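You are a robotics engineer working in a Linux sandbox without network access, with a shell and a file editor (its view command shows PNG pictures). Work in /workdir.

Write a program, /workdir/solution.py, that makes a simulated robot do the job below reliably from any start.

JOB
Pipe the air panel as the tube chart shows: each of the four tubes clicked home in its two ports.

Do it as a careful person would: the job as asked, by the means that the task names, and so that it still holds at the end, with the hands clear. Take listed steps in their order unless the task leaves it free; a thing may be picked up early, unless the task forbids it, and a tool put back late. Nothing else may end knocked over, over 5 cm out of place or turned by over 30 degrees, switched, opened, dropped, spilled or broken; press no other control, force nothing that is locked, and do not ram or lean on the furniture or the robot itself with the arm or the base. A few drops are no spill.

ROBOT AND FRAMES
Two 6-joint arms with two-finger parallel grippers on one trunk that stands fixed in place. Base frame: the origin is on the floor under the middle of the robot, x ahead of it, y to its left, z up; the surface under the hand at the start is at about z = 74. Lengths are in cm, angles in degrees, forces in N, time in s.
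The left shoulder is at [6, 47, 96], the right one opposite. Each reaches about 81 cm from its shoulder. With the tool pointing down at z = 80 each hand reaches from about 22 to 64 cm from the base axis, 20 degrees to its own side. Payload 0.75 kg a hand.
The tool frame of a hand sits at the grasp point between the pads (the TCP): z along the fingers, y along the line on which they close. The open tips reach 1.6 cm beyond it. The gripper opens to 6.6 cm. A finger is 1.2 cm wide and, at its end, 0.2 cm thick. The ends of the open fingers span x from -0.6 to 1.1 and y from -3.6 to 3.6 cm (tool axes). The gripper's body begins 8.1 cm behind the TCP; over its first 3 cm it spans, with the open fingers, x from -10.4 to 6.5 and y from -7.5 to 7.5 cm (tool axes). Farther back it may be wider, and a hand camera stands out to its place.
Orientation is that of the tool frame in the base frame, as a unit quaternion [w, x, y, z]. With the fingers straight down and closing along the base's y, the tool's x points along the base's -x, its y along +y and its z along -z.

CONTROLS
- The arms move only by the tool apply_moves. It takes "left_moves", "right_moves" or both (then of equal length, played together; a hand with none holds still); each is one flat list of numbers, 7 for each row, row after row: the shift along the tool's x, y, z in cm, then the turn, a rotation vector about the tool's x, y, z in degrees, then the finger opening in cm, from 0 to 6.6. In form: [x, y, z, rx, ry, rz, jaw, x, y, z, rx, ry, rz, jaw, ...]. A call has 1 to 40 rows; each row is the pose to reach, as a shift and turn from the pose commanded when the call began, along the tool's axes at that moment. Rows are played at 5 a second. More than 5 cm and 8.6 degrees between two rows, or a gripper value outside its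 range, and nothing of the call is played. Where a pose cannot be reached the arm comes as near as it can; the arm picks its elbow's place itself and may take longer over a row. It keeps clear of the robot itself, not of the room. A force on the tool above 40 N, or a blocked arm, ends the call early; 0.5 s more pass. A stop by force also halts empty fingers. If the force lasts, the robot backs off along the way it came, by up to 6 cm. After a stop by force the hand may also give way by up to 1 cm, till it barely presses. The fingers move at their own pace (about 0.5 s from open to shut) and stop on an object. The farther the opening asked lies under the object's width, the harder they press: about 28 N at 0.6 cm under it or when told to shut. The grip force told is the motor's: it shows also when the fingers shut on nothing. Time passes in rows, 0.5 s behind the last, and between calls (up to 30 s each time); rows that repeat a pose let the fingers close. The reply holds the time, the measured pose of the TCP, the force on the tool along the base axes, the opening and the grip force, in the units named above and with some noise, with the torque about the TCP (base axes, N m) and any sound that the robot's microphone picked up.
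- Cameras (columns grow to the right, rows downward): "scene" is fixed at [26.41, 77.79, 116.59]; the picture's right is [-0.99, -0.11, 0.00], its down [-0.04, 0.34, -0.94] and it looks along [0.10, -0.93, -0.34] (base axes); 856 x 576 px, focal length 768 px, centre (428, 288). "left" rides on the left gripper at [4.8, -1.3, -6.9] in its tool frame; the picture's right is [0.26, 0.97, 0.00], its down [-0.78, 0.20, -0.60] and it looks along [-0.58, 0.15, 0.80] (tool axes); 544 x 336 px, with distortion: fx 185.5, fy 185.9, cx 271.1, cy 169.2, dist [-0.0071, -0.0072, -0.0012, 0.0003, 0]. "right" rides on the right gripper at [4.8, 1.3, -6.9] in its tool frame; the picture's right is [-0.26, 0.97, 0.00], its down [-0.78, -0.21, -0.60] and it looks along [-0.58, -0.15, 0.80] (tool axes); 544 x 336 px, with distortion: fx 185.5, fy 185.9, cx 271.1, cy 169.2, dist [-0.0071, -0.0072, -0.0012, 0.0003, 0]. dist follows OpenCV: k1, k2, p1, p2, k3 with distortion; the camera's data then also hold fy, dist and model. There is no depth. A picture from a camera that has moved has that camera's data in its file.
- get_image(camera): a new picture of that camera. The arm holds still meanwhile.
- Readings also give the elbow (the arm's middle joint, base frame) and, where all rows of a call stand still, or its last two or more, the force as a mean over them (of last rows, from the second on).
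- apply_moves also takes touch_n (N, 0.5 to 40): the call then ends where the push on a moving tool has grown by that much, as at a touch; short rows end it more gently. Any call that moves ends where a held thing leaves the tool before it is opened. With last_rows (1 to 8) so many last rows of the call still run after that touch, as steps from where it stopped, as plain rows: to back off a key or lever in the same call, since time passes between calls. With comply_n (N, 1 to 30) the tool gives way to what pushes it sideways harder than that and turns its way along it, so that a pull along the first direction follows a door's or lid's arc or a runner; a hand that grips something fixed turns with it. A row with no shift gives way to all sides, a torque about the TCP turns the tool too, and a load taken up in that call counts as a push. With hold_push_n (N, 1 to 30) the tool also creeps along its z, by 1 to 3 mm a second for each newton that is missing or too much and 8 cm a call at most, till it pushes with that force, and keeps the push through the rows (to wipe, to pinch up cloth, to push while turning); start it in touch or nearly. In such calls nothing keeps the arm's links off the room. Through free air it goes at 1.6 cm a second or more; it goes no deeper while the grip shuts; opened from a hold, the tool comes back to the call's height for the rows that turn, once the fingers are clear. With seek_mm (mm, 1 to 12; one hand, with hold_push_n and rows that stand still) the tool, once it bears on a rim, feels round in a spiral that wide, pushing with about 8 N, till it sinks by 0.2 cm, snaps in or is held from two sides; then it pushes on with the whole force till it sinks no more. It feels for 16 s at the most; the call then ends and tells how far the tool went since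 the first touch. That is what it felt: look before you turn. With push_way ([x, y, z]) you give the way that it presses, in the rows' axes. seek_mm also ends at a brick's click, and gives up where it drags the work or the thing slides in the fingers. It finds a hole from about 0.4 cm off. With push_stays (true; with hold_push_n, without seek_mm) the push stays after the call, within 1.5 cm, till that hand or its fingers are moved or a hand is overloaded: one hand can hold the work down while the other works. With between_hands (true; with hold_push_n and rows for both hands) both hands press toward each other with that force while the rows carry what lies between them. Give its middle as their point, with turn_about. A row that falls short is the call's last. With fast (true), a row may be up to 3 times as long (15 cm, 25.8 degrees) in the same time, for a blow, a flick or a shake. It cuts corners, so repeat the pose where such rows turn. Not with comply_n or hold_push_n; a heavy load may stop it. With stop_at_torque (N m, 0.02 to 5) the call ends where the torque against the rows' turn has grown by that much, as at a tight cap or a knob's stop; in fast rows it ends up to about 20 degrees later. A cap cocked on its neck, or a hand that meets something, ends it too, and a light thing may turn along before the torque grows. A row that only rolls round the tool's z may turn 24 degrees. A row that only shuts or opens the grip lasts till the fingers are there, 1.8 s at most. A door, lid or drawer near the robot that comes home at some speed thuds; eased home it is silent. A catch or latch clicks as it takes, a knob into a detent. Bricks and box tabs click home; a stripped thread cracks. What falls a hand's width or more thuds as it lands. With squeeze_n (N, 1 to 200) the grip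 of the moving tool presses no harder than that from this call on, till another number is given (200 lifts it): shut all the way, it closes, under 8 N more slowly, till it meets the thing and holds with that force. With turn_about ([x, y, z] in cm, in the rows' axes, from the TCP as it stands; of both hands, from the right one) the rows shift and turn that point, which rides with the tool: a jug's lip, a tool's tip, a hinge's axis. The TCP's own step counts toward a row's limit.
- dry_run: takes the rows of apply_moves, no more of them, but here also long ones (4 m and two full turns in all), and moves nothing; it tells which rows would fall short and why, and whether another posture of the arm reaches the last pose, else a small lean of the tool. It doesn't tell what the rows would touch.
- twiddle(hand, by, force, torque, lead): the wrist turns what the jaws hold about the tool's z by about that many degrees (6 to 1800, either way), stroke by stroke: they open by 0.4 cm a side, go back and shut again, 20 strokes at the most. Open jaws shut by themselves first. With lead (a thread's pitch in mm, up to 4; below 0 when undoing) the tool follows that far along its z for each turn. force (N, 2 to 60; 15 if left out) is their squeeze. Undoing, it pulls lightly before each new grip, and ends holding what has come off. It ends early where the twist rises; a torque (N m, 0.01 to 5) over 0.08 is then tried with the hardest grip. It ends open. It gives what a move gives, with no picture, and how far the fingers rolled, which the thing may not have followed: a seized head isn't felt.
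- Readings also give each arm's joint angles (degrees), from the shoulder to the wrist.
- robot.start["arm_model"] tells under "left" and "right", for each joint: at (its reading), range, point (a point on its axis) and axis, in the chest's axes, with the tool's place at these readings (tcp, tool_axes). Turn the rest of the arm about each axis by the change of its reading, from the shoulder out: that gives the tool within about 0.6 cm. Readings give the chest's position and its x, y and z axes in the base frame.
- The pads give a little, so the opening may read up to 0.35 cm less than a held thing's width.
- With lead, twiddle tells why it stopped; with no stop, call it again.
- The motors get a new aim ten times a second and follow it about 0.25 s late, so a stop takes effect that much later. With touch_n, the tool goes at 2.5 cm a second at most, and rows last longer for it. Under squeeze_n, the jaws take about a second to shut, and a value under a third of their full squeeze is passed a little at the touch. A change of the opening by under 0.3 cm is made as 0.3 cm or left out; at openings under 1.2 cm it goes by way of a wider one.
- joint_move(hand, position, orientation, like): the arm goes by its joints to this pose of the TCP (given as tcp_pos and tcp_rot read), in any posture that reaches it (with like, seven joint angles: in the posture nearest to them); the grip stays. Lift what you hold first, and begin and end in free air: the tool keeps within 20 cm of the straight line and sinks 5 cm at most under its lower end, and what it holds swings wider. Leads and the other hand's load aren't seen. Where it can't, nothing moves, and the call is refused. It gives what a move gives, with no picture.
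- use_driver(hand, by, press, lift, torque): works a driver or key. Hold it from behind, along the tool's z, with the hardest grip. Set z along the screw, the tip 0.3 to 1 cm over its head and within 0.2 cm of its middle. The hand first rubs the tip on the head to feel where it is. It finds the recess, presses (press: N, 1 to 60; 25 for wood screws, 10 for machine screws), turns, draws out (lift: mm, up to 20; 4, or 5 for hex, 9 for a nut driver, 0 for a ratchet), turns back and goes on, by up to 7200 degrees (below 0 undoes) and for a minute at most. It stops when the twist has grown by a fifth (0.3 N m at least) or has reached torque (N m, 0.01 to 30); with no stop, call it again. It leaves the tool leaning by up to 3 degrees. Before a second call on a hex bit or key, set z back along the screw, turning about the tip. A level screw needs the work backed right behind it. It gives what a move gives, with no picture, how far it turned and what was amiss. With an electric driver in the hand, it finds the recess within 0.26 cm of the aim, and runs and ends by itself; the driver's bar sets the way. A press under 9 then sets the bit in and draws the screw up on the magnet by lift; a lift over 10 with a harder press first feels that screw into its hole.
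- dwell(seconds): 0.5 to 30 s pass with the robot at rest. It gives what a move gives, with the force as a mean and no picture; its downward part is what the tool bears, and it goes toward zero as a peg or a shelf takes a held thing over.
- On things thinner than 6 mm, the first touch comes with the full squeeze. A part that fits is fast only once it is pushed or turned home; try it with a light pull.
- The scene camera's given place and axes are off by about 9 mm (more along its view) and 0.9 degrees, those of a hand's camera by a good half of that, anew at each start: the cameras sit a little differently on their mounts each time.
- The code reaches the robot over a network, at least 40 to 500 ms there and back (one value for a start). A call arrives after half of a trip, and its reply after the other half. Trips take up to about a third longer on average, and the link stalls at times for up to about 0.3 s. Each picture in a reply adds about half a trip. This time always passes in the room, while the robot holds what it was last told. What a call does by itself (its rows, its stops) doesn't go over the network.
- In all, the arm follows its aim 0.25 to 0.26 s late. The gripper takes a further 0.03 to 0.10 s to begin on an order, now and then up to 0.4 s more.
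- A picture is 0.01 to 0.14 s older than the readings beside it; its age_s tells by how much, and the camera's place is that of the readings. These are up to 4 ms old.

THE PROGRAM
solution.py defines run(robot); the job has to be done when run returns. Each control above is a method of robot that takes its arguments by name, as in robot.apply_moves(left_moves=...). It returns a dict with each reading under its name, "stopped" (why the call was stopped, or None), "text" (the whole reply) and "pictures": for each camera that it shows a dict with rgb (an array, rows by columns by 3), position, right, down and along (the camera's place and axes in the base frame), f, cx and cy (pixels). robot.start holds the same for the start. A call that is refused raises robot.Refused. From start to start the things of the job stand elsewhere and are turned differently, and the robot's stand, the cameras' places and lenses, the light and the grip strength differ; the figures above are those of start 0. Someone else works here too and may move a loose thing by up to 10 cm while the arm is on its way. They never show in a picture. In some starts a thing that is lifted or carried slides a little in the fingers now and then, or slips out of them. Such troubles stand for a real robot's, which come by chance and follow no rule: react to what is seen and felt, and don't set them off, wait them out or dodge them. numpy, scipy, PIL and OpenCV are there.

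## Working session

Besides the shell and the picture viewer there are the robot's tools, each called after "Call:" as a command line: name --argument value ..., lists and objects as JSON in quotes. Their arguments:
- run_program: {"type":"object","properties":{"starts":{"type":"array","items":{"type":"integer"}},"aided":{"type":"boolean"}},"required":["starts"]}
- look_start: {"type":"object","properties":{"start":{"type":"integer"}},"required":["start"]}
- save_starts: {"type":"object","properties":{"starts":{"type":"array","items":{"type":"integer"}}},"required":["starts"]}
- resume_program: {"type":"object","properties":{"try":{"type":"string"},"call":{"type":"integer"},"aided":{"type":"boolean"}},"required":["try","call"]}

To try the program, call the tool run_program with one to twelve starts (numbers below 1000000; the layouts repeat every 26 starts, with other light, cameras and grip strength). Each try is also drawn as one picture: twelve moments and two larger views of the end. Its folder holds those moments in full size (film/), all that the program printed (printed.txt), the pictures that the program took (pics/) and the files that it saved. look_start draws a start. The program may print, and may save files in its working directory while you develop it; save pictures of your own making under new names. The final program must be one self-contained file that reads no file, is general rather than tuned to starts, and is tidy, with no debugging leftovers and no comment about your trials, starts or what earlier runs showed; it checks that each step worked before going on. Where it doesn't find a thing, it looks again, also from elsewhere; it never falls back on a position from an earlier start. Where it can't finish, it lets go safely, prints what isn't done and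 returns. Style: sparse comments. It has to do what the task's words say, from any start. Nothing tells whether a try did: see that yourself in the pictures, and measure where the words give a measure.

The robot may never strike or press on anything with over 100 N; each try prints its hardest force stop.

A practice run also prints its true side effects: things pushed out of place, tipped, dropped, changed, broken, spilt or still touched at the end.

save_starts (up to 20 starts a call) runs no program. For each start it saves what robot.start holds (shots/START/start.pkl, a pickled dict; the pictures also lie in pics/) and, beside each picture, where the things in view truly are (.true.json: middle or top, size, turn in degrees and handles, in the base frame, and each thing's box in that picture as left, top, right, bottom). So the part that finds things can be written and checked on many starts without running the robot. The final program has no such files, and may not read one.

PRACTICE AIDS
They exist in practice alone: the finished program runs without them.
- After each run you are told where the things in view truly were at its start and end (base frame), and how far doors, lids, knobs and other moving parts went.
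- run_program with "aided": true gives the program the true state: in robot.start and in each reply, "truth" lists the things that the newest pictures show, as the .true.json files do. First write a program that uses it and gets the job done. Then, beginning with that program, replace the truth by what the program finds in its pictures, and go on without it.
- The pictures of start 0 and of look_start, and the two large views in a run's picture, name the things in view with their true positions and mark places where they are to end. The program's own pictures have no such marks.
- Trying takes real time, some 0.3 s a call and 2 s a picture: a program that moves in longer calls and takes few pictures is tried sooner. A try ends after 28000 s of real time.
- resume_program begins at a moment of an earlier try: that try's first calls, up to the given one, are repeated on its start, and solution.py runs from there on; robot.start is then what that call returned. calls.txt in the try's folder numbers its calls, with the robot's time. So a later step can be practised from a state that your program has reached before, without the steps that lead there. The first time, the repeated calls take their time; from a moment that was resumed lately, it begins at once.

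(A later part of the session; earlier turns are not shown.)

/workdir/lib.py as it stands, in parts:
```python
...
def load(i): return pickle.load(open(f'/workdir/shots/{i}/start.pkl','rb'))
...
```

```bash
cd /workdir; cat src/d_plug.py src/e_arm.py
```

```text
class Plug:
    """The middle of a plug's body and the way its stem points."""

    def __init__(self, colour, c, a):
        self.colour, self.c, self.a = colour, np.array(c, float), unit(a)
        self.cover, self.cov = 0.0, np.eye(6)

    def at(self, along):
        return self.c + along * self.a

    def body(self):
        return np.vstack([cylinder(self.at(-BODY_HALF + 0.2), self.at(BODY_HALF), BODY_R),
                          cylinder(self.at(-BODY_HALF), self.at(0), BODY_R - 0.2)[:24]])

    def edge_rows(self, view, reach):
        X, n = view.outline(self.body())
        px = view.project(X)
        offset, before, behind = find_edges(view.tint[self.colour], px, n, reach)
        at = px + offset[:, None] * n
        seen = view.shows(X) & (sample(view.hidden, at + 1.5 * n) < 0.5)
        ok = seen & (sample(view.share(self.colour), at - 2 * n) > 0.4) & (behind < 0.55 * before)
        ok &= np.max([sample(view.share(c), at + 2 * n) for c in CHART if c != self.colour], 0) < 0.5
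        g = view.slopes(X, n)
        return np.hstack([g, np.cross(X - self.c, g)])[ok], offset[ok], len(X), int(seen.sum())

    def fitted(self, views, prior, reaches=(6, 4, 3, 2, 2, 2)):
        """This plug moved onto its outline in the pictures; prior is the information that holds it where it is."""
        now, e = copy.copy(self), np.zeros(6)
        prior = prior + 1e-3 * np.eye(6)
        prior[3:, 3:] += 1e3 * np.outer(self.a, self.a)
        for reach in reaches:
            parts = [now.edge_rows(view, reach) for view in views if view.depth(now.c) > 3]
            if sum(len(p[1]) for p in parts) < 8:
                now.cover = 0.0
                return now
            A, d = np.vstack([p[0] for p in parts]), np.concatenate([p[1] for p in parts])
            step = np.zeros(6)
            for _ in range(5):
                w = 1.5 / (1 + ((d - A @ step) / (0.35 * reach)) ** 2) ** 2
                info = A.T @ (A * w[:, None]) + prior
                step = np.linalg.solve(info, A.T @ (w * d) - prior @ e)
            e = e + step
            now.c, now.a = self.c + e[:3], rot(e[3:]) @ self.a
        now.cov = np.linalg.inv(info)
        now.cover = np.sum(np.abs(d - A @ step) < 0.8) / max(sum(0.3 * p[2] + 0.7 * p[3] for p in parts if p[3]), 1)
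        return now


def firmness(shift, turn):
    """An information matrix from spreads in cm and degrees."""
    return np.diag(np.r_[np.broadcast_to(shift, 3), np.radians(np.broadcast_to(turn, 3))] ** -2.0)


def finger(opening, side):
    """Corners of a finger's outer part, in the tool frame."""
    y = opening / 2
    return np.array([[x, side * (y + d), 1.64] for x in (-0.16, 0.82) for d in (0, 0.18)]
                    + [[x, side * (y + d), -3.0] for x in (-1.81, 1.76) for d in (0.45, 2.18)])


def finger_root(opening, side):
    y = opening / 2
    return np.array([[x, side * (y + d), z] for x, z, ds in ((-1.8, -3, (0.45, 2.2)), (1.8, -3, (0.45, 2.2)), (-3.1, -6.5, (0.6, 3.3)),
                                                             (2.5, -4.4, (0.55, 2.9)), (2.9, -5.4, (0.6, 3.2)), (2.4, -6.5, (0.6, 3.3))) for d in ds])


class Arm:
    """One arm: its kinematics, its moves, and where its tool truly is (p, R)."""
    JOINTS = [0, 1, 3, 4, 5, 6]

    def __init__(self, robot, side):
        self.robot, self.side = robot, side
        start = robot.start
        model = start['arm_model'][side]
        self.sign = 1 if side == 'right' else -1
        points = np.array(model['point']) @ np.array(start['chest axes']) + start['chest position']
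        self.shoulder = points[1]
        self.upper = np.linalg.norm(points[3] - points[1])
        self.fore = np.linalg.norm(points[5] - points[3])
        self.hand = np.linalg.norm(np.subtract(model['tcp'], model['point'][5]))
        arm = points[3] - points[1]
        self.kink = np.degrees(np.arctan2(arm @ heading(self.sign * model['at'][0]), arm[2])) - model['at'][1]
        self.limits = np.array(model['range'])[self.JOINTS]
        self.error = np.zeros(9)
        self.spread = np.diag(np.r_[np.radians([0.6, 0.8, 1.2, 2.5, 2.5, 3.0]), 0.6, 0.6, 0.6] ** 2)
        self.q = np.array(start[side + '_joint angles'])[self.JOINTS]
        self.read(start)
        self.aim, self.jaw = (self.read_p, self.read_R), self.opening
        view = View(start['pictures'][side])
        self.told_mount = self.mount = (self.read_R.T @ (view.p - self.read_p), self.read_R.T @ view.R)

    def forward(self, q):
        """Tool place, tool axes, and the joints' points and axes."""
        s = self.sign
        a = np.radians(q * [s, 1, 1, s, 1, s])
        Y = np.eye(3)[1]
        R1 = rot(UP * a[0])
        elbow = self.shoulder + R1 @ rot(Y * (a[1] + np.radians(self.kink))) @ UP * self.upper
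        R3 = R1 @ rot(Y * (a[1] + a[2]))
        wrist = elbow + R3[:, 2] * self.fore
        R4 = R3 @ rot(UP * a[3])
        R = R4 @ rot(Y * a[4]) @ rot(UP * a[5])
        points = np.array([self.shoulder, self.shoulder, elbow, wrist, wrist, wrist])
        axes = np.array([s * UP, R1[:, 1], R1[:, 1], s * R3[:, 2], R4[:, 1], s * R[:, 2]])
        return wrist + self.hand * R[:, 2], R, points, axes

    def inverse(self, p, R):
        """Joint angles with the wrist bent as at the start, or None out of reach."""
        d = p - self.hand * R[:, 2] - self.shoulder
        span, u, f = np.linalg.norm(d), self.upper, self.fore
        if not 15 < span < u + f:
            return None
        turn = np.arctan2(d[1], d[0])
        slope = np.arctan2(np.hypot(d[0], d[1]), d[2])
        upper = slope - np.arccos((u * u + span * span - f * f) / (2 * u * span))
        fore = slope + np.arccos((f * f + span * span - u * u) / (2 * f * span))
        W = (rot(UP * turn) @ rot([0, fore, 0])).T @ R
        wrist = [np.arctan2(W[1, 2], W[0, 2]), np.arccos(np.clip(W[2, 2], -1, 1)), np.arctan2(W[2, 1], -W[2, 0])]
        q2 = np.degrees(upper) - self.kink
        s = self.sign
        return np.array([s * np.degrees(turn), q2, np.degrees(fore) - q2, *np.degrees(wrist) * [s, 1, s]])

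    def slack(self, q):
        """Degrees to the nearest joint limit or to a straight wrist."""
        if q is None:
            return -90.0
        return min(np.min(q - self.limits[:, 0]), np.min(self.limits[:, 1] - q), q[4] - 10)

    def lever(self, q, point):
        """Shift and turn of a point on the tool for each part of the arm's error."""
        _, _, points, axes = self.forward(q)
        return np.block([[np.cross(axes, point - points).T, np.eye(3)], [axes.T, np.zeros((3, 3))]])

    def read(self, reply):
        q = np.array(reply[self.side + '_joint angles'])[self.JOINTS]
        travel = np.abs(q - self.q)
        travel = np.minimum(travel + 0.3 * travel.max(), 50)
        self.spread += np.diag(np.r_[np.radians([0.04, 0.05, 0.06, 0.2, 0.2, 0.2]) ** 2 * (travel + 0.3), [2e-4 * travel.max()] * 3])
        self.q = q
        self.read_p = np.array(reply[self.side + '_tcp_pos'], float)
        self.read_R = Rotation.from_quat(np.roll(reply[self.side + '_tcp_rot'], -1)).as_matrix()
        self.opening = reply[self.side + '_opening']
        self.force = np.array(reply[self.side + '_ft_force'])
        self.settle()

    def settle(self):
        e = self.lever(self.q, self.read_p) @ self.error
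        self.p, self.R = self.read_p + e[:3], rot(e[3:]) @ self.read_R

    def as_read(self, p, R):
        """The reading at which the tool truly has this pose."""
        q = self.inverse(p, R)
        e = self.lever(self.q if q is None else q, p) @ self.error
        return p - e[:3], rot(-e[3:]) @ R

    def reach(self, p, R):
        return self.inverse(*self.as_read(p, R))

    def play(self, poses, **options):
        """Commands these poses, given as readings, row by row."""
        for first in range(0, len(poses), 40):
            p0, R0 = self.aim
            chunk = poses[first:first + 40]
            rows = [np.r_[R0.T @ (p - p0), np.degrees(rotvec(R0.T @ R)), self.jaw] for p, R in chunk]
            reply = self.robot.apply_moves(**{self.side + '_moves': [float(v) for v in np.concatenate(rows)]}, **options)
            self.read(reply)
            cut = reply['stopped'] or 'out of reach' in reply['text'] or 'hold_push_n' in options
            self.aim = (self.read_p, self.read_R) if cut else chunk[-1]
            if reply['stopped']:
                break
        return reply

    def line(self, start, end, step):
        turn = rotvec(end[1] @ start[1].T)
        n = int(max(1, np.ceil(np.linalg.norm(end[0] - start[0]) / step), np.ceil(np.degrees(np.linalg.norm(turn)) / 6)))
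        return [(start[0] + (end[0] - start[0]) * t, rot(turn * t) @ start[1]) for t in np.arange(1, n + 1) / n]

    def nudge(self, shift, turn=(0, 0, 0), step=1.5, rest=1, **options):
        """Shifts and turns the command, so that what the tool lags behind it stays as it is."""
        poses = self.line(self.aim, (self.aim[0] + shift, rot(turn) @ self.aim[1]), step)
        return self.play(poses + poses[-1:] * rest, **options)

    def shift_to(self, p, R, **options):
        return self.nudge(p - self.p, rotvec(R @ self.R.T), **options)

    def grip(self, jaw, rows=1, **options):
        self.jaw = jaw
        return self.play([self.aim] * rows, **options)

    def picture(self):
        """A view from the hand's camera, placed by the best knowledge of the arm."""
        view = View(self.robot.get_image(camera=self.side)['pictures'][self.side])
        self.read_R = view.R @ self.told_mount[1].T
        self.read_p = view.p - self.read_R @ self.told_mount[0]
        self.settle()
        return self.place(view)

    def place(self, view):
        view.p, view.R = self.p + self.R @ self.mount[0], self.R @ self.mount[1]
        view.hidden = self.finger_mask(view, (-1, 1))
        return view

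    def finger_mask(self, view, sides):
        local, mask = self.in_tool(view), np.zeros(view.light.shape, np.uint8)
        for side in sides:
            for corners in (finger(self.opening, side), finger_root(self.opening, side)):
                cv2.fillConvexPoly(mask, cv2.convexHull(np.round(local.project(corners) * 4).astype(np.int32)), 1, shift=2)
        return mask.astype(np.float32)

    def in_tool(self, view):
        local = copy.copy(view)
        local.p, local.R = self.mount
        return local

    def calibrate(self, shots):
        """Finds the camera's true place on the hand from the fingers' outlines; shots are (view, opening)."""
        e, prior = np.zeros(6), firmness(0.4, 0.35)
        for reach in (22, 14, 8, 4, 3, 3):
            rows, offsets = [], []
            for view, opening in shots:
                local = copy.copy(view)
                local.p, local.R = self.told_mount
                local = local.moved(e)
                for side in (-1, 1):
                    X, n = local.outline(finger(opening, side), 3.0)
                    offset, before, behind = find_edges(255 - view.light, local.project(X), n, reach)
                    ok = (X[:, 2] > -2.4) & (before > 160) & (255 - behind > 1.4 * (255 - before) + 10)
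                    g = local.slopes(X, n)
                    rows.append(np.hstack([-g, np.cross(g, X - local.p)])[ok])
                    offsets.append(offset[ok])
            A, d, step = np.vstack(rows), np.concatenate(offsets), np.zeros(6)
            for _ in range(5):
                w = 0.5 / (1 + ((d - A @ step) / (0.3 * reach)) ** 2) ** 2
                step = np.linalg.solve(A.T @ (A * w[:, None]) + prior, A.T @ (w * d) - prior @ e)
            e = e + step
        self.mount = (self.told_mount[0] + e[:3], rot(e[3:]) @ self.told_mount[1])
        return int(np.sum(np.abs(d - A @ step) < 0.7))

    def register(self, view, panel, rng):
        """Corrects the arm's error by the panel in the picture. Tells how many edge points agreed."""
        H = self.lever(self.q, view.p)
        cov = H @ self.spread @ H.T + np.linalg.inv(firmness(0.03, 0.1))
        e, info, good = panel.register(view, 1.5 * cov, rng)
        if good >= 30:
            weight = np.linalg.inv(1.5 * cov)
            gain = 1.5 * self.spread @ H.T @ weight
            left = np.linalg.inv(info + weight)
            self.error = self.error + gain @ e
            self.spread = self.spread + gain @ (left / 1.5 - cov) @ gain.T
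            self.settle()
            self.place(view)
        return good
```

```bash
cd /workdir; cat src/f_room.py src/x_log.py e3.py lib.py sheet.py t3.py
```

```text
def prism(outline, half_width, step=1.5):
    """Points all over a body with this x-z outline."""
    corners = np.array(outline, float)
    ring = np.vstack([np.linspace(a, b, int(np.linalg.norm(b - a) / step) + 1, endpoint=False)
                      for a, b in zip(corners, np.roll(corners, -1, 0))])
    return np.array([[x, y, z] for y in np.linspace(-half_width, half_width, int(2 * half_width / step) + 2) for x, z in ring])


HAND_BODY = np.vstack([prism([(-10.6, -9.5), (-11.8, -11.7), (-8.0, -13.7), (-3.5, -13.5), (-3.5, -11.5), (-6.8, -11.3)], 2.1),
                       prism([(-2.6, -8.1), (1.2, -8.1), (2.4, -9.8), (-3.3, -9.8)], 6.5),
                       prism([(-3.3, -11), (2, -11), (2.3, -23), (-2.6, -23)], 2.8, 2.5)])
HAND_CAMERA = prism([(5.3, -6.9), (6.4, -8.3), (5.1, -9.3), (3.9, -7.9)], 0.9, 1.0)


def hand_points(arm, opening):
    """Points on the hand in the tool frame, and the margin that each should keep."""
    fingers = []
    for side in (-1, 1):
        corners = finger(opening, side)
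        fingers += [corners[:4] + t * (corners[4:] - corners[:4]) for t in (0, 0.15, 0.3, 0.5, 0.75)] + [finger_root(opening, side)]
    points = np.vstack([*fingers, HAND_BODY, HAND_CAMERA + [0, 1.5 * arm.sign, 0]])
    return points, np.minimum(0.08 * np.linalg.norm(points[:, [0, 2]] - [-0.16, 1.64], axis=1), 1.5)


def box_distance(P, x0, x1, y0, y1, top):
    d = np.stack([np.maximum(x0 - P[..., 0], P[..., 0] - x1), np.maximum(y0 - P[..., 1], P[..., 1] - y1), P[..., 2] - top], -1)
    return np.linalg.norm(np.maximum(d, 0), axis=-1) + np.minimum(d.max(-1), 0)


def clearance(panel, X, spare=None):
    """Distance from points to the bench and all that stands on it, but for the port that is spared."""
    P = panel.local(X)
    boxes = [(*PLATE, PLATE_TOP + 0.3), (-0.9 - 0.7, 0.3, -12.0, -9.0, 77.0), (6.9, 8.9, -22.0, -17.0, 77.0),
             (-25, 30, -90, -39, 76.5), (-1, 7, -48, -40.5, 84), (-22, 9, 34, 62, 78)] + [(*b, BLOCK_TOP) for b in BLOCKS]
    d = [P[..., 2] - TABLE, np.maximum((13.5 + 0.5 * (P[..., 2] - TABLE) - P[..., 0]) * 0.89, np.abs(P[..., 1] + 14) - 42)]
    d += [box_distance(P, *box) for box in boxes]
    for name, (x, y) in PORTS.items():
        if name != spare:
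            d.append(box_distance(P, x - 0.7, x + 0.7, y - 0.7, y + 0.7, MOUTH + 3.0 * (name in panel.filled)))
    return np.min(d, 0)


def grip_point(slant, bite):
    """Where the middle of a plug's body lies in the tool frame, its stem slanted from the fingers' line."""
    s, c = np.sin(np.radians(slant)), np.cos(np.radians(slant))
    return (0.82 * s + 1.64 * c - 0.7) * np.array([s, 0, c]) + (0.16 * c + 1.64 * s - bite) * np.array([-c, 0, s])


def grip_pose(plug, slant, way, bite):
    """The tool's pose on a plug; way is the side to which the fingers pass it."""
    s, c = np.sin(np.radians(slant)), np.cos(np.radians(slant))
    d = unit(way - (way @ plug.a) * plug.a)
    x, z = s * plug.a - c * d, c * plug.a + s * d
    R = np.column_stack([x, np.cross(z, x), z])
    return plug.c - R @ grip_point(slant, bite), R


def upright_pose(held, azimuth, tip):
    """The tool's pose that puts a held plug's tip there, stem down."""
    y = unit(np.eye(3)[1] - held.a[1] * held.a)
    side = np.cross(UP, heading(azimuth))
    R = np.column_stack([np.cross(side, -UP), side, -UP]) @ np.array([np.cross(y, held.a), y, held.a])
    return tip - R @ held.at(TIP), R


def route(arm, p, R, height, step=3.0):
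    """Readings that lead up to a height, over and down to a pose; the wrist turns joint by joint."""
    p0, R0 = arm.read_p, arm.read_R
    p1, R1 = arm.as_read(p, R)
    a, b = p0 + UP * max(height - p0[2], 0), p1 + UP * max(height - p1[2], 0)
    qa, qb = arm.inverse(a, R0), arm.inverse(b, R1)
    qa, qb = arm.q if qa is None else qa, arm.inverse(p1, R1) if qb is None else qb
    n = int(max(1, np.linalg.norm(b - a) / step, np.abs(qb - qa).max() / 5)) + 1
    poses = [(p0, R0), (a, R0)]
    for t in np.arange(1, n + 1) / n:
        swing, turned = arm.forward(qa + t * (qb - qa))[:2]
        straight = a + t * (b - a)
        poses.append((straight if arm.slack(arm.inverse(straight, turned)) > 1 else swing, turned))
    poses.append((p1, R1))
    return [pose for start, end in zip(poses, poses[1:]) if np.linalg.norm(end[0] - start[0]) + np.abs(end[1] - start[1]).sum() > 1e-3
            for pose in arm.line(start, end, step)] or [(p1, R1)]


import pickle
class Log:
    def __init__(self, robot):
        self.r = robot; self.start = robot.start; self.Refused = robot.Refused; self.items = [('start', {}, robot.start)]
    def __getattr__(self, name):
        f = getattr(self.r, name)
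        def g(**kw):
            out = f(**kw)
            self.items.append((name, kw, out))
            return out
        return g
    def save(self):
        pickle.dump(self.items, open('log.pkl', 'wb'))
NOTES = []
def note(*a):
    np.set_printoptions(precision=2, suppress=True, linewidth=200)
    NOTES.append(' '.join('%.2f' % x if isinstance(x, float) else str(x) for x in a))
def extra(r):
    return [l for l in r['text'].split('\n') if not l.startswith(('t:', 'left_', 'right_', 'chest', 'left joints', 'right joints'))]
def true_plugs(truth, colour):
    ends = np.array([t['corners'] for t in truth if t['name'] == colour + ' air tube'][0])
    out = []
    for t in truth:
        if t['name'] == colour + ' tube plug':
            c = np.array(t['centre']); a = unit(c - ends[np.argmin(np.linalg.norm(ends - c, axis=1))])
            out.append((Plug(colour, c - 0.7 * a, a), t['tilt']))
    return out

class Exp:
    def __init__(self, robot, O):
        self.robot = robot; self.panel = Panel(O, 0); self.rng = np.random.default_rng(0)
        self.arms = {s: Arm(robot, s) for s in ('left', 'right')}
        for s, a in self.arms.items():
            v = View(robot.start['pictures'][s]); a.calibrate([(v, a.opening)]); a.register(a.place(v), self.panel, self.rng)
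    def n(self): return '#%d' % (len(self.robot.items) - 1)
    def look(self, arm):
        v = arm.picture(); p = arm.p; g = arm.register(v, self.panel, self.rng); note(self.n(), 'look', g, arm.p - p); return v
    def go(self, arm, p, R, h):
        poses = route(arm, p, R, h); r = arm.play(poses + poses[-1:]); note(self.n(), 'go', arm.p - p, arm.q, extra(r))
    def truth(self, colour):
        return true_plugs(self.robot.get_image(camera='scene')['truth'], colour)
    def pick(self, arm, plug, slant=53):
        arm.jaw = 3.2
        p, R = grip_pose(plug, slant, -UP, 0.63)
        self.go(arm, p + 5 * UP, R, 88)
        for h, reaches in ((2.0, (12, 8, 5, 3, 2, 2)), (0.0, (8, 5, 3, 2, 2)), (0, (5, 3, 2, 2))):
            v = self.look(arm); plug = plug.fitted([v], firmness([1, 1, .3], [5, 5, 15]), reaches)
            p, R = grip_pose(plug, slant, -UP, 0.63)
            note('plug', plug.c, plug.a, plug.cover, 'to go', p - arm.p, np.degrees(rotvec(R @ arm.R.T)))
            r = arm.shift_to(p + h * UP, R); note(self.n(), 'err', arm.p - p - h * UP, arm.force, extra(r))
        r = arm.grip(0.0, 2); note('grip', arm.opening, r[arm.side + '_grasp_force'])
        held = Plug(plug.colour, arm.R.T @ (plug.c - arm.p) * [1, 0, 1], arm.R.T @ plug.a * [1, 0, 1])
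        note('expected', held.c, held.a)
        arm.nudge(4 * UP)
        return self.in_hand(arm, self.look(arm), held)
    def in_hand(self, arm, v, held):
        loc = arm.in_tool(v); loc.hidden = arm.finger_mask(v, (arm.sign,))
        f = held.fitted([loc], firmness([.5, .05, .5], [2, 10, 2]))
        note('held', f.c, 'slant', np.degrees(np.arctan2(f.a[0], f.a[2])), 'yaw', np.degrees(f.a[1]), 'cover', f.cover, 'sd', np.sqrt(np.diag(f.cov))[[0, 2, 4]] * [1, 1, 57], 'open', arm.opening)
        t = self.robot.items[-1][2].get('truth')
        try:
            c = arm.p + arm.R @ f.c; a = arm.R @ f.a
            T, tilt = min(true_plugs(t, held.colour), key=lambda x: np.linalg.norm(x[0].c - c))
            note('   est-truth', c - T.c, 'tilt est', angle(a, -UP), 'true', tilt)
        except Exception as e: note('no truth')
        return f
    def insert(self, arm, held, port, az, **kw):
        m = self.panel.port(port)
        self.go(arm, *upright_pose(held, az, m + 3 * UP), 87)
        for i, h in enumerate((1.2, 0.7, 0.6, 0.6)):
            held = self.in_hand(arm, self.look(arm), held)
            tip = arm.p + arm.R @ held.at(TIP); note('tip', tip - m, 'axis', arm.R @ held.a)
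            if i >= 2 and np.linalg.norm((tip - m)[:2]) < 0.12: break
            arm.shift_to(*upright_pose(held, az, m + h * UP))
        self.robot.get_image(camera='scene')
        p0 = arm.p
        r = arm.play([arm.aim] * 10, push_way=[float(x) for x in arm.read_R.T @ (arm.read_R @ arm.R.T @ -UP)], **kw)
        note(self.n(), 'push', r['t'], arm.p - p0, arm.force, extra(r))
        held = self.in_hand(arm, self.look(arm), held)
        tip = arm.p + arm.R @ held.at(TIP); note('tip', tip - m, 'axis', arm.R @ held.a)
        self.robot.get_image(camera='scene')
        r = arm.grip(2.6, 2); note(extra(r))
        self.panel.filled[port] = held.colour
        arm.nudge(-4 * arm.R[:, 2] + UP); self.look(arm)
        arm.nudge(-8 * arm.R[:, 2] + 3 * UP); self.look(arm)

def run(robot):
    robot = Log(robot)
    try:
        X = Exp(robot, [47.3, -0.2]); L, Rr = X.arms['left'], X.arms['right']
        X.go(Rr, np.array([28, -34, 98.]), tool_axes(20, 0), 98)
        plug = max(true_plugs(robot.start['truth'], 'red'), key=lambda x: x[0].c[1])[0]
        held = X.pick(L, plug)
        X.insert(L, held, 'A', -25, hold_push_n=20, seek_mm=4)
        X.go(L, np.array([28, 34, 98.]), tool_axes(-20, 0), 92)
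        plug = min(X.truth('red'), key=lambda x: x[0].c[2])[0]; note('free', plug.c, plug.a)
        held = X.pick(Rr, plug)
        X.insert(Rr, held, 'PUSH', 60, hold_push_n=20, seek_mm=4)
        X.go(Rr, np.array([28, -34, 98.]), tool_axes(20, 0), 92)
        X.truth('red')
    finally:
        robot.save(); open('notes.txt', 'w').write('\n'.join(NOTES))
import glob, pickle, numpy as np
for _f in sorted(glob.glob('/workdir/src/[a-w]_*.py')): exec(compile(open(_f).read(),_f,'exec'))
np.set_printoptions(precision=2,suppress=True,linewidth=170)
def load(i): return pickle.load(open(f'/workdir/shots/{i}/start.pkl','rb'))
def grid(ims,cols,out='v/z.png'):
    ims=list(ims)
    while len(ims)%cols: ims.append(ims[0]*0)
    cv2.imwrite(out,np.vstack([np.hstack(ims[i:i+cols]) for i in range(0,len(ims),cols)]))
def canvas(v,k=2): return cv2.resize(np.clip(v.rgb,0,255).astype(np.uint8)[...,::-1],None,fx=k,fy=k,interpolation=cv2.INTER_CUBIC)
def dots(im,px,k=2,col=(255,0,255),r=0):
    for q in np.reshape(px,(-1,2)):
        cv2.circle(im,(int(round((q[0]+.5)*k-.5)),int(round((q[1]+.5)*k-.5))),r,col,-1)
import sys, cv2, numpy as np, glob, os
def sheet(files, out, cols=3, scale=1.0, rot=True):
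    ims=[]
    for f in files:
        im=cv2.imread(f)
        if 'scene' in f: im=cv2.resize(im[140:576,40:746],(544,336),interpolation=cv2.INTER_AREA)
        elif rot: im=im[::-1,::-1].copy()
        im=cv2.resize(im,None,fx=scale,fy=scale,interpolation=cv2.INTER_CUBIC)
        cv2.putText(im,os.path.basename(f)[:-4],(5,18),0,0.6,(0,255,255),2)
        ims.append(im)
    while len(ims)%cols: ims.append(ims[0]*0)
    cv2.imwrite(out,np.vstack([np.hstack(ims[i:i+cols]) for i in range(0,len(ims),cols)]))
if __name__=='__main__':
    d=sys.argv[1]; cols=int(sys.argv[2]); sc=float(sys.argv[3])
    fs=[sorted(glob.glob(f'{d}/pics/{int(n):03d}_*.png'))[0] for n in sys.argv[4:]]
    sheet(fs,'v/s.png',cols,sc)
from lib import *
import sys
class Fake: pass
def replay(d):
    log=pickle.load(open(f'runs/{d}/log.pkl','rb')); rb=Fake(); rb.start=log[0][2]
    return log,rb
if __name__=='__main__':
  rng=np.random.default_rng(0); out=[]
  for d,O in [('003_start0',[47.3,-0.2]),('004_start4',[47.3,-0.2]),('004_start9',[47.3,-5.2]),('004_start24',[47.3,4.8])]:
    log,rb=replay(d); pan=Panel(O,0); arms={s:Arm(rb,s) for s in ('left','right')}
    for s,a in arms.items():
        shots=[(View(rb.start['pictures'][s]),a.opening)]
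        print(s,a.calibrate(shots),a.mount[0]-a.told_mount[0],end=' ')
        for n,kw,r in log[1:]:
            if 'left_tcp_pos' in r: last=r
            if s in r['pictures'] and last[s+'_opening']>2 and len(shots)<4: shots.append((View(r['pictures'][s]),last[s+'_opening']))
        print(a.calibrate(shots),a.mount[0]-a.told_mount[0])
    fk=[]
    for n,kw,r in log[1:]:
        if 'left_tcp_pos' in r:
            for s,a in arms.items():
                if s+'_moves' in kw:
                    a.read(r); f=a.forward(a.q); fk.append(np.r_[f[0]-a.read_p,np.degrees(rotvec(f[1]@a.read_R.T))])
        for s,p in r['pictures'].items():
            if s=='scene': continue
            a=arms[s]; rb.get_image=lambda camera: r
            v=a.picture(); p0,R0=a.p,a.R; good=a.register(v,pan,rng)
            if d=='004_start4': print(s,good,'innov',a.p-p0,np.degrees(rotvec(a.R@R0.T)),'x',np.degrees(a.error[:6]),a.error[6:])
            out.append((d,s,v,good,r['truth'],a.p,a.R,a.opening,a.mount,O))
    print('fk',np.abs(fk).max(0))
  pickle.dump([(d,s,{k:x for k,x in v.__dict__.items()},*rest) for d,s,v,*rest in out if rest[0]>60][::1],open('/tmp/t3.pkl','wb'))
```

```bash
cd /workdir; ls runs/005_start0/pics | tr '\n' ' '; cat runs/005_start0/calls.txt | cut -c1-150 | head -70
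```

```text
000_left.json 000_left.png 000_right.json 000_right.png 000_scene.json 000_scene.png 004_left.json 004_left.png 006_left.json 006_left.png 009_left.json 009_left.png 014_left.json 014_left.png 017_left.json 017_left.png 019_left.json 019_left.png 022_left.json 022_left.png 024_left.json 024_left.png 026_scene.json 026_scene.png 029_left.json 029_left.png 030_scene.json 030_scene.png 033_left.json 033_left.png 036_left.json 036_left.png 039_scene.json 039_scene.png 041_right.json 041_right.png 044_right.json 044_right.png 046_right.json 046_right.png 051_right.json 051_right.png 054_right.json 054_right.png 056_right.json 056_right.png 058_right.json 058_right.png 060_scene.json 060_scene.png 062_right.json 062_right.png 064_scene.json 064_scene.png 067_right.json 067_right.png 070_right.json 070_right.png 073_scene.json 073_scene.png 1 3.6 s apply_moves
2 9.2 s apply_moves
3 9.7 s get_image
4 12.0 s apply_moves
5 12.5 s get_image
6 14.4 s apply_moves
7 14.9 s get_image
8 16.8 s apply_moves
9 18.3 s apply_moves
10 20.1 s apply_moves
11 20.6 s get_image
12 28.2 s apply_moves
13 28.7 s get_image
14 30.9 s apply_moves
15 31.4 s get_image
16 33.3 s apply_moves
17 33.8 s get_image
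18 35.8 s apply_moves
19 36.3 s get_image
20 38.3 s apply_moves
21 38.8 s get_image
22 44.9 s apply_moves
23 45.4 s get_image
24 46.4 s get_image
25 48.2 s apply_moves
26 50.2 s apply_moves
27 50.7 s get_image
28 53.8 s apply_moves
29 54.4 s get_image
30 58.9 s apply_moves
31 59.4 s get_image
32 63.6 s apply_moves
33 64.2 s get_image
34 66.3 s apply_moves
35 66.8 s get_image
36 68.8 s apply_moves
37 69.2 s get_image
38 71.0 s apply_moves
39 72.5 s apply_moves
40 74.3 s apply_moves
41 74.8 s get_image
42 83.0 s apply_moves
43 83.5 s get_image
44 85.3 s apply_moves
45 85.8 s get_image
46 87.6 s apply_moves
47 88.1 s get_image
48 89.0 s get_image
49 93.7 s apply_moves
50 94.2 s get_image
51 95.2 s get_image
52 97.1 s apply_moves
53 99.1 s apply_moves
54 99.6 s get_image
55 102.6 s apply_moves
56 103.1 s get_image
57 110.0 s apply_moves
58 110.5 s get_image
```

```bash
cd /workdir; python3 sheet.py runs/005_start0 3 1.0 14 17 19 22 24 26 29 30 33 36 39 39
```

```text
(no output)
```

View /workdir/v/s.png

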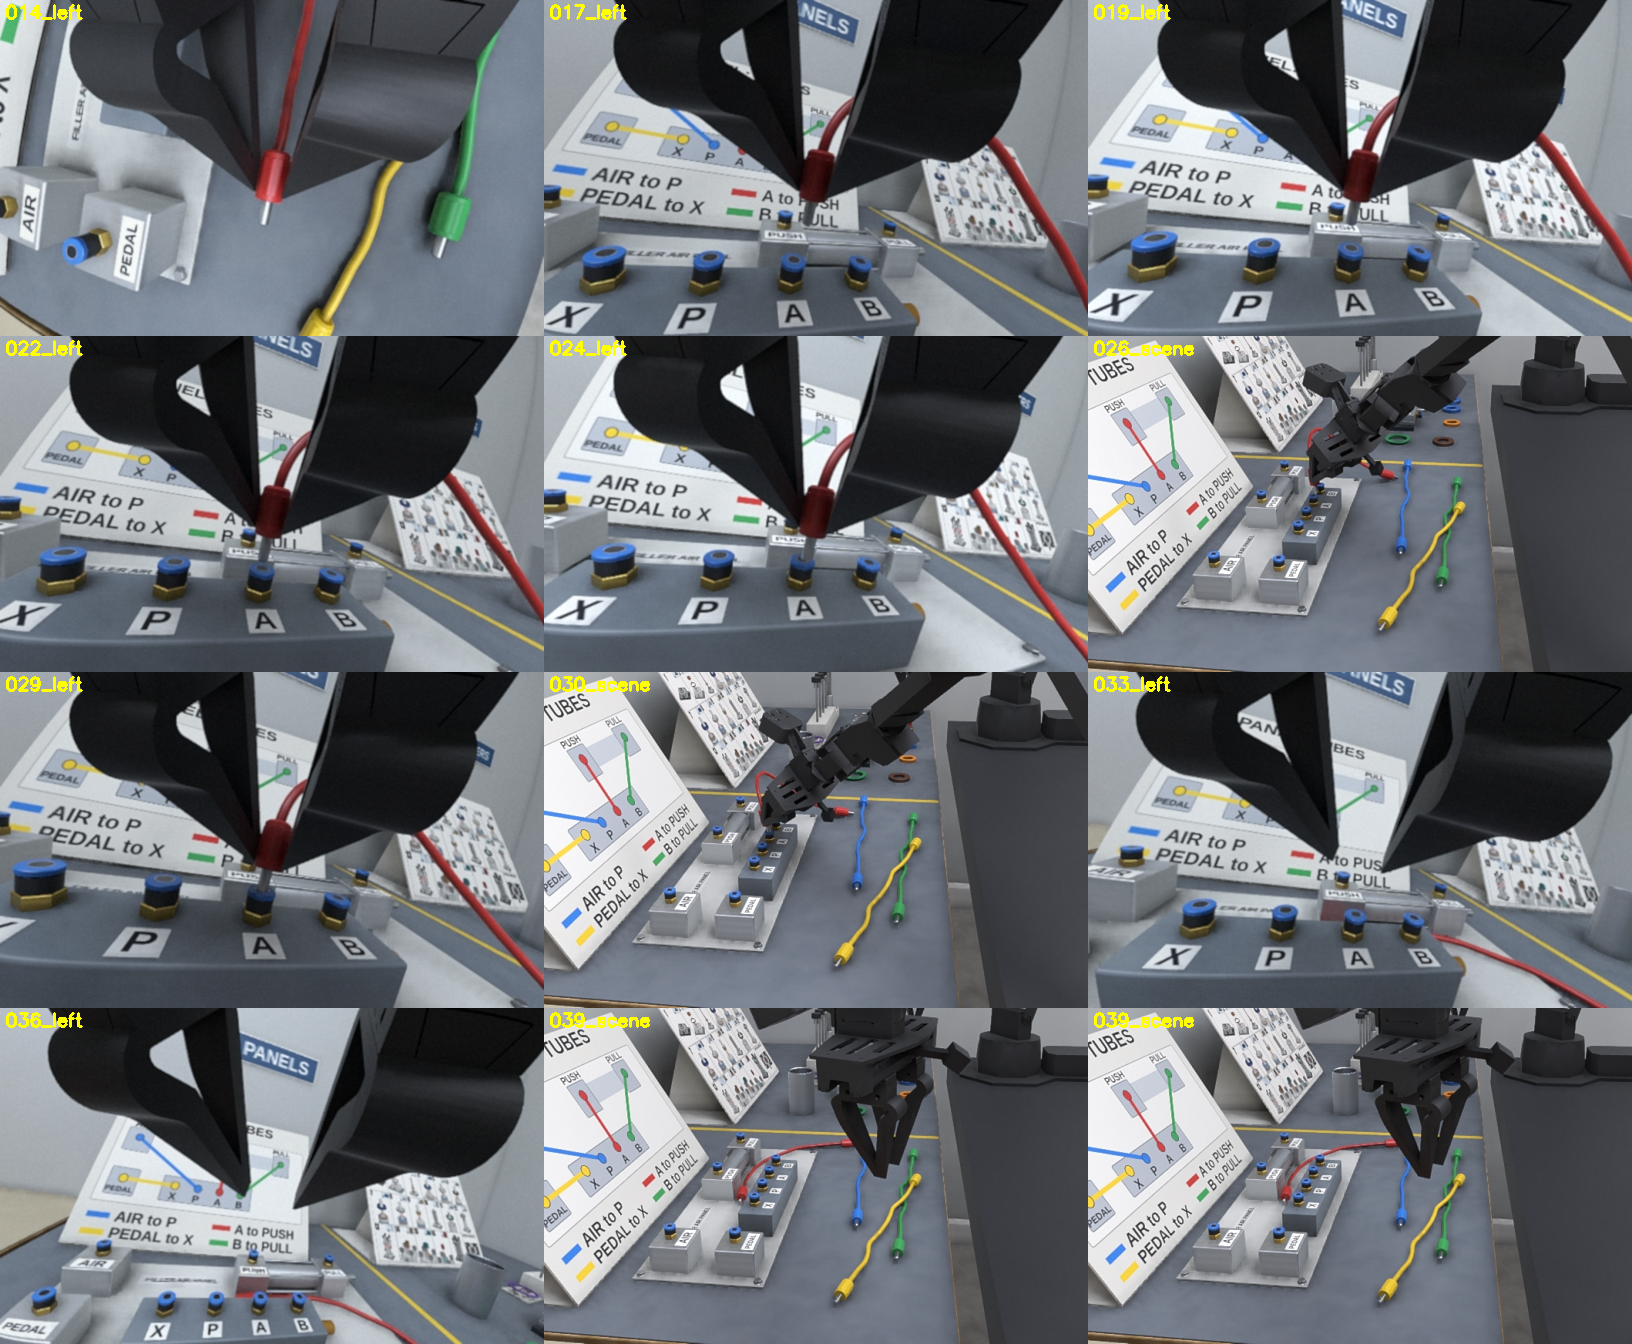

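```bash
cd /workdir; cat > zoom.py <<'EOF'
import sys, cv2, numpy as np, glob
d=sys.argv[1]; cols=int(sys.argv[2]); ims=[]
for n in sys.argv[3:]:
    f=sorted(glob.glob(f'{d}/pics/{int(n):03d}_*.png'))[0]
    im=cv2.imread(f)[::-1,::-1]
    im=cv2.resize(im[130:290,212:332],None,fx=3.2,fy=3.2,interpolation=cv2.INTER_CUBIC)
    im=(255*(im/255.)**0.75).astype(np.uint8)
    cv2.putText(im,f.split('/')[-1][:-4],(5,18),0,0.6,(0,255,255),2); ims.append(im)
while len(ims)%cols: ims.append(ims[0]*0)
cv2.imwrite('v/s.png',np.vstack([np.hstack(ims[i:i+cols]) for i in range(0,len(ims),cols)]))
EOF
python3 zoom.py runs/005_start0 4 19 22 24 29 56 58 62 67
```

```text
(no output)
```

View /workdir/v/s.png

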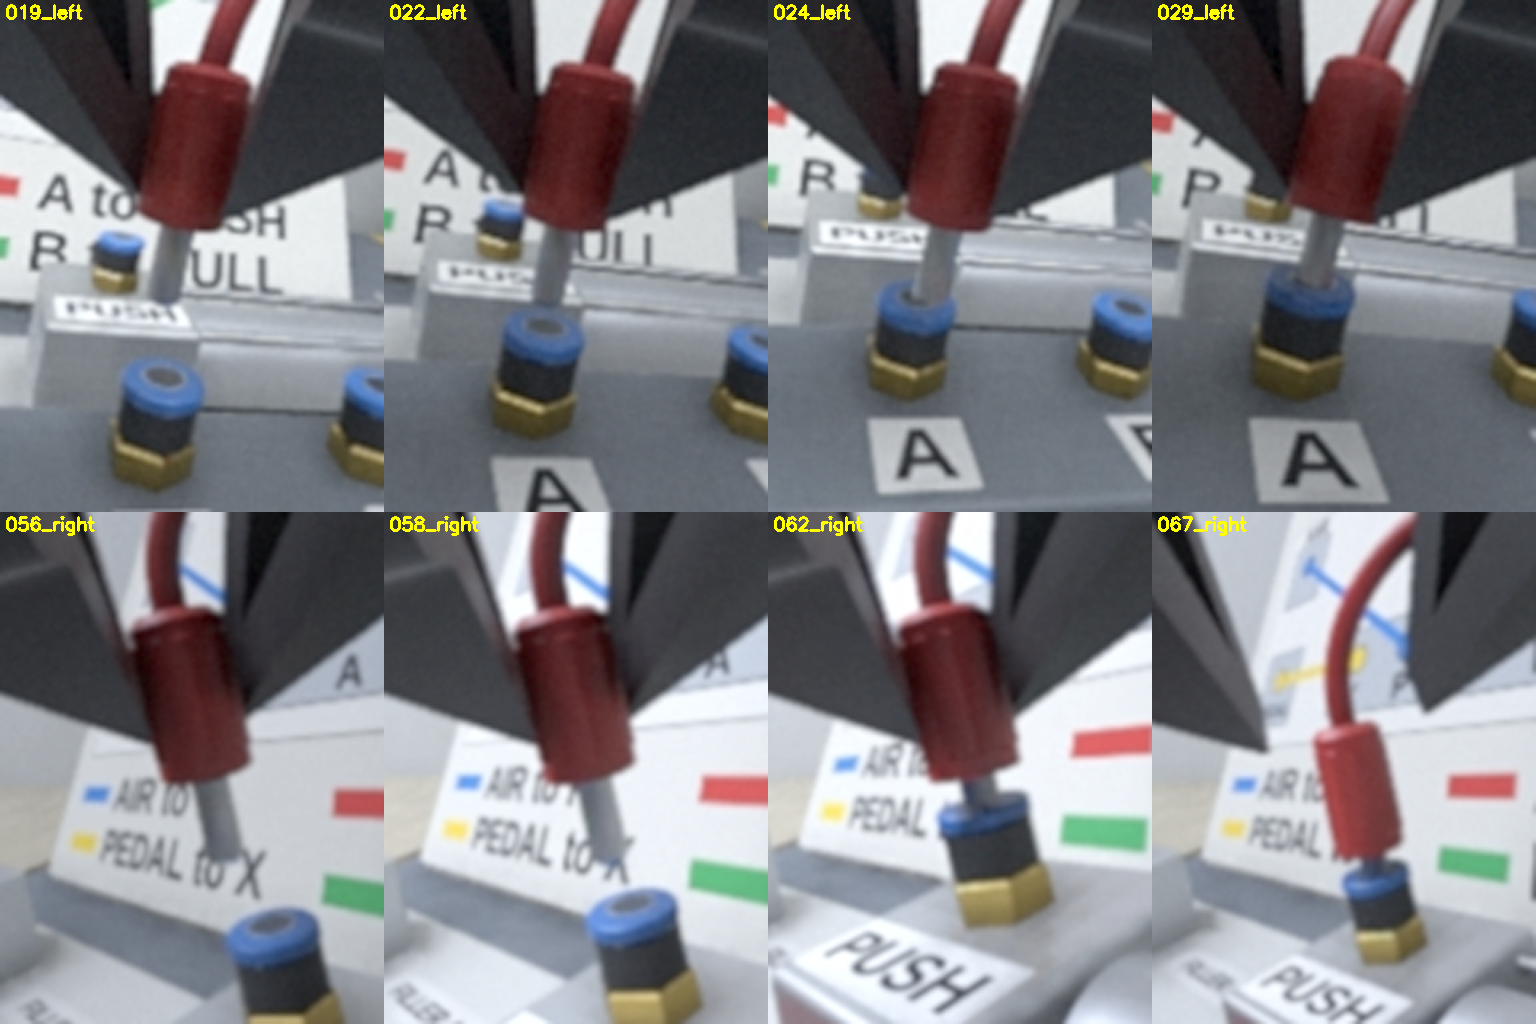

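```bash
cd /workdir; python3 - <<'EOF'
import pickle
log=pickle.load(open('runs/005_start0/log.pkl','rb'))
for i in (22,49,52): print(i,log[i][1].keys(),'\n',log[i][2]['text'],'\n',[k for k in log[i][2]])
print(log[58][2]['truth'])
EOF
cat > solution.py <<'EOF'
import numpy as np
from scipy.spatial.transform import Rotation
def run(robot):
    r=robot.dwell(seconds=0.5)
    def extra(r): return [l for l in r['text'].split('\n') if not l.startswith(('t:', 'left_', 'right_', 'chest', 'left joints', 'right joints'))]
    R=Rotation.from_quat(np.roll(r['right_tcp_rot'],-1)).as_matrix()
    d=R.T@[0,0,-1.]
    def plug():
        t=robot.get_image(camera='right')['truth']
        return [(x['centre'],x['tilt']) for x in t if x['name']=='red tube plug' and x['centre'][2]>78]
    print(r['right_tcp_pos'],r['right_ft_force'],plug())
    for k in range(9):
        r=robot.apply_moves(right_moves=[float(x) for x in [*(d*0.3),0,0,0,0]*3])
        print(k,r['right_tcp_pos'],r['right_ft_force'],extra(r),plug())
        if r['stopped']: break
EOF
```

```text
22 dict_keys(['left_moves', 'push_way', 'hold_push_n', 'seek_mm']) 
 t: 44.9
left_tcp_pos: [45.27, -4.04, 82.69]
left_tcp_rot: [0.409, 0.224, 0.879, -0.103]
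left_ft_force: [-1.4, 1.2, 2.5]
left_mean force: [-1.51, 2.04, 7.26]
left_moment: [-0.03, 0.0, 0.02]
left_opening: 1.35
left_grasp_force: 28.6
left_joint angles: [59.4, 46.7, 0.0, 77.2, -66.4, 25.4, 85.3]
left_elbow: [19.19, 24.71, 112.3]
right_tcp_pos: [27.53, -34.15, 97.72]
right_tcp_rot: [-0.006, -0.206, 0.978, -0.004]
right_ft_force: [1.6, 0.3, 0.0]
right_mean force: [0.54, 0.6, -0.08]
right_moment: [0.0, 0.0, 0.0]
right_opening: 6.59
right_grasp_force: 0.0
right_joint angles: [31.0, -17.5, 0.0, 124.4, -0.2, 74.0, 7.3]
right_elbow: [3.19, -48.7, 126.4]
left joints allow a turn about the tool's z of: [260.0, -90.0]
the left tool went since the first touch: [0.59, -0.14, -0.57]
chest position: [-0.01, -0.02, 96.0]
chest axes: [[1.0, 0.0, 0.0001], [0.0, 1.0, -0.0001], [-0.0001, 0.0001, 1.0]]
stopped in row 10 (left hand): it sank and bears again, or is held from two sides; the commanded pose is now the measured one 
 ['stopped', 'text', 't', 'left_tcp_pos', 'left_tcp_rot', 'left_ft_force', 'left_mean force', 'left_moment', 'left_opening', 'left_grasp_force', 'left_joint angles', 'left_elbow', 'right_tcp_pos', 'right_tcp_rot', 'right_ft_force', 'right_mean force', 'right_moment', 'right_opening', 'right_grasp_force', 'right_joint angles', 'right_elbow', "left joints allow a turn about the tool's z of", 'the left tool went since the first touch', 'chest position', 'chest axes', 'stopped in row 10 (left hand)', 'truth', 'pictures']
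49 dict_keys(['right_moves', 'push_way', 'hold_push_n', 'seek_mm']) 
 t: 93.7
left_tcp_pos: [28.34, 33.61, 98.31]
left_tcp_rot: [0.027, 0.196, 0.98, 0.002]
left_ft_force: [0.4, -0.4, 0.2]
left_mean force: [0.46, -0.56, -0.19]
left_moment: [-0.02, -0.01, 0.02]
left_opening: 2.57
left_grasp_force: 0.1
left_joint angles: [31.9, -18.5, 0.0, 124.1, -1.3, 71.6, 9.7]
left_elbow: [2.7, 48.98, 126.31]
right_tcp_pos: [55.54, -3.29, 82.37]
right_tcp_rot: [0.439, -0.459, 0.733, 0.245]
right_ft_force: [-4.0, -5.3, 3.8]
right_mean force: [-5.75, -4.28, 7.25]
right_moment: [-0.18, 0.14, -0.03]
right_opening: 1.35
right_grasp_force: 28.5
right_joint angles: [34.7, 49.5, 0.0, 79.2, 104.2, 23.6, -122.3]
right_elbow: [27.91, -31.8, 110.99]
right joints allow a turn about the tool's z of: [290.0, -50.0]
the right tool went since the first touch: [0.12, 0.12, -0.55]
chest position: [-0.02, -0.04, 96.0]
chest axes: [[1.0, 0.0, 0.0003], [0.0, 1.0, 0.0002], [-0.0003, -0.0002, 1.0]]
stopped in row 10 (right hand): it sank and bears again, or is held from two sides; the commanded pose is now the measured one 
 ['stopped', 'text', 't', 'left_tcp_pos', 'left_tcp_rot', 'left_ft_force', 'left_mean force', 'left_moment', 'left_opening', 'left_grasp_force', 'left_joint angles', 'left_elbow', 'right_tcp_pos', 'right_tcp_rot', 'right_ft_force', 'right_mean force', 'right_moment', 'right_opening', 'right_grasp_force', 'right_joint angles', 'right_elbow', "right joints allow a turn about the tool's z of", 'the right tool went since the first touch', 'chest position', 'chest axes', 'stopped in row 10 (right hand)', 'truth', 'pictures']
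52 dict_keys(['right_moves']) 
 t: 97.1
left_tcp_pos: [28.34, 33.61, 98.31]
left_tcp_rot: [0.027, 0.196, 0.98, 0.002]
left_ft_force: [0.6, 0.0, -0.2]
left_mean force: [-0.02, -0.12, 0.63]
left_moment: [-0.01, 0.0, 0.0]
left_opening: 2.57
left_grasp_force: 0.0
left_joint angles: [31.9, -18.5, 0.0, 124.1, -1.3, 71.6, 9.7]
left_elbow: [2.7, 48.98, 126.31]
right_tcp_pos: [55.54, -3.29, 82.39]
right_tcp_rot: [0.439, -0.458, 0.733, 0.246]
right_ft_force: [-0.7, 0.1, 1.0]
right_mean force: [-1.23, -0.34, 0.98]
right_moment: [-0.06, 0.03, -0.03]
right_opening: 2.57
right_grasp_force: 0.1
right_joint angles: [34.7, 49.4, 0.0, 79.2, 104.4, 23.7, -122.4]
right_elbow: [27.91, -31.8, 110.99]
right joints allow a turn about the tool's z of: [290.0, -50.0]
chest position: [-0.0, -0.02, 96.0]
chest axes: [[1.0, 0.0, 0.0], [0.0, 1.0, 0.0], [0.0, 0.0, 1.0]] 
 ['stopped', 'text', 't', 'left_tcp_pos', 'left_tcp_rot', 'left_ft_force', 'left_mean force', 'left_moment', 'left_opening', 'left_grasp_force', 'left_joint angles', 'left_elbow', 'right_tcp_pos', 'right_tcp_rot', 'right_ft_force', 'right_mean force', 'right_moment', 'right_opening', 'right_grasp_force', 'right_joint angles', 'right_elbow', "right joints allow a turn about the tool's z of", 'chest position', 'chest axes', 'truth', 'pictures']
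[{'name': 'blue air tube', 'centre': [34.1, -13.2, 74.4], 'corners': [[33.3, 1.4, 74.7], [34.8, -27.7, 74.8], [34.8, -27.7, 74.8], [33.3, 1.4, 74.7]], 'top_z': 74.8}, {'name': 'blue tube plug', 'centre': [33.2, 3.2, 74.7], 'size': [1.5, 1.5, 4.0], 'yaw': 5.0, 'tilt': 90, 'foot_top_z': [74.0, 75.5]}, {'name': 'yellow air tube', 'centre': [29.2, 4.8, 74.6], 'corners': [[25.2, -9.3, 74.9], [25.2, -9.3, 74.9], [32.9, 18.9, 74.7], [32.9, 18.9, 74.7]], 'top_z': 75.0}, {'name': 'yellow tube plug', 'centre': [33.4, 20.6, 74.7], 'size': [1.5, 1.5, 4.0], 'yaw': -7.0, 'tilt': 90, 'foot_top_z': [74.0, 75.5]}, {'name': 'yellow tube plug', 'centre': [24.8, -11.0, 74.8], 'size': [1.5, 1.5, 4.0], 'yaw': 78.0, 'tilt': 85, 'foot_top_z': [73.9, 75.7]}, {'name': 'red air tube', 'centre': [54.3, -7.0, 80.7], 'corners': [[51.8, 0.2, 75.2], [54.6, -11.6, 81.6], [55.5, -11.2, 84.2], [51.8, 0.2, 75.2]], 'top_z': 86.3}, {'name': 'red tube plug', 'centre': [51.8, 2.0, 75.2], 'size': [1.5, 1.5, 4.0], 'yaw': 180.0, 'tilt': 90, 'foot_top_z': [74.2, 76.1]}, {'name': 'red tube plug', 'centre': [55.7, -3.0, 80.7], 'size': [1.5, 1.5, 4.0], 'yaw': 61.0, 'tilt': 1, 'foot_top_z': [78.6, 82.7]}, {'name': 'green air tube', 'centre': [26.5, -5.5, 74.4], 'corners': [[25.4, -20.1, 74.7], [25.4, -20.1, 74.7], [27.0, 9.1, 74.7], [27.0, 9.1, 74.7]], 'top_z': 74.8}, {'name': 'green tube plug', 'centre': [27.1, 10.9, 74.7], 'size': [1.5, 1.5, 4.0], 'yaw': 57.0, 'tilt': 90, 'foot_top_z': [74.0, 75.5]}, {'name': 'green tube plug', 'centre': [25.3, -21.9, 74.7], 'size': [1.5, 1.5, 4.0], 'yaw': 6.0, 'tilt': 90, 'foot_top_z': [74.0, 75.5]}, {'name': 'stepped seal', 'centre': [38.5, -44.5, 74.5], 'size': [5.7, 5.7, 0.9], 'yaw': -90.0, 'tilt': 0, 'foot_top_z': [74.0, 74.9]}, {'name': 'cylinder barrel', 'centre': [50.0, -44.5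, 78.8], 'size': [5.7, 5.7, 9.6], 'yaw': -90.0, 'tilt': 0, 'foot_top_z': [74.0, 83.6]}, {'name': 'service box', 'centre': [40.5, 47.5, 75.8], 'size': [24.4, 29.2, 3.6], 'yaw': -90.0, 'tilt': 0, 'foot_top_z': [74.0, 77.6]}, {'name': 'bumper ring', 'centre': [26.8, -58.0, 74.4], 'size': [4.0, 4.0, 0.8], 'yaw': -90.0, 'tilt': 0, 'foot_top_z': [74.0, 74.8]}, {'name': 'cylinder base', 'centre': [38.7, -58.0, 76.2], 'size': [12.0, 9.6, 4.5], 'yaw': -90.0, 'tilt': 0, 'foot_top_z': [74.0, 78.5]}]
```

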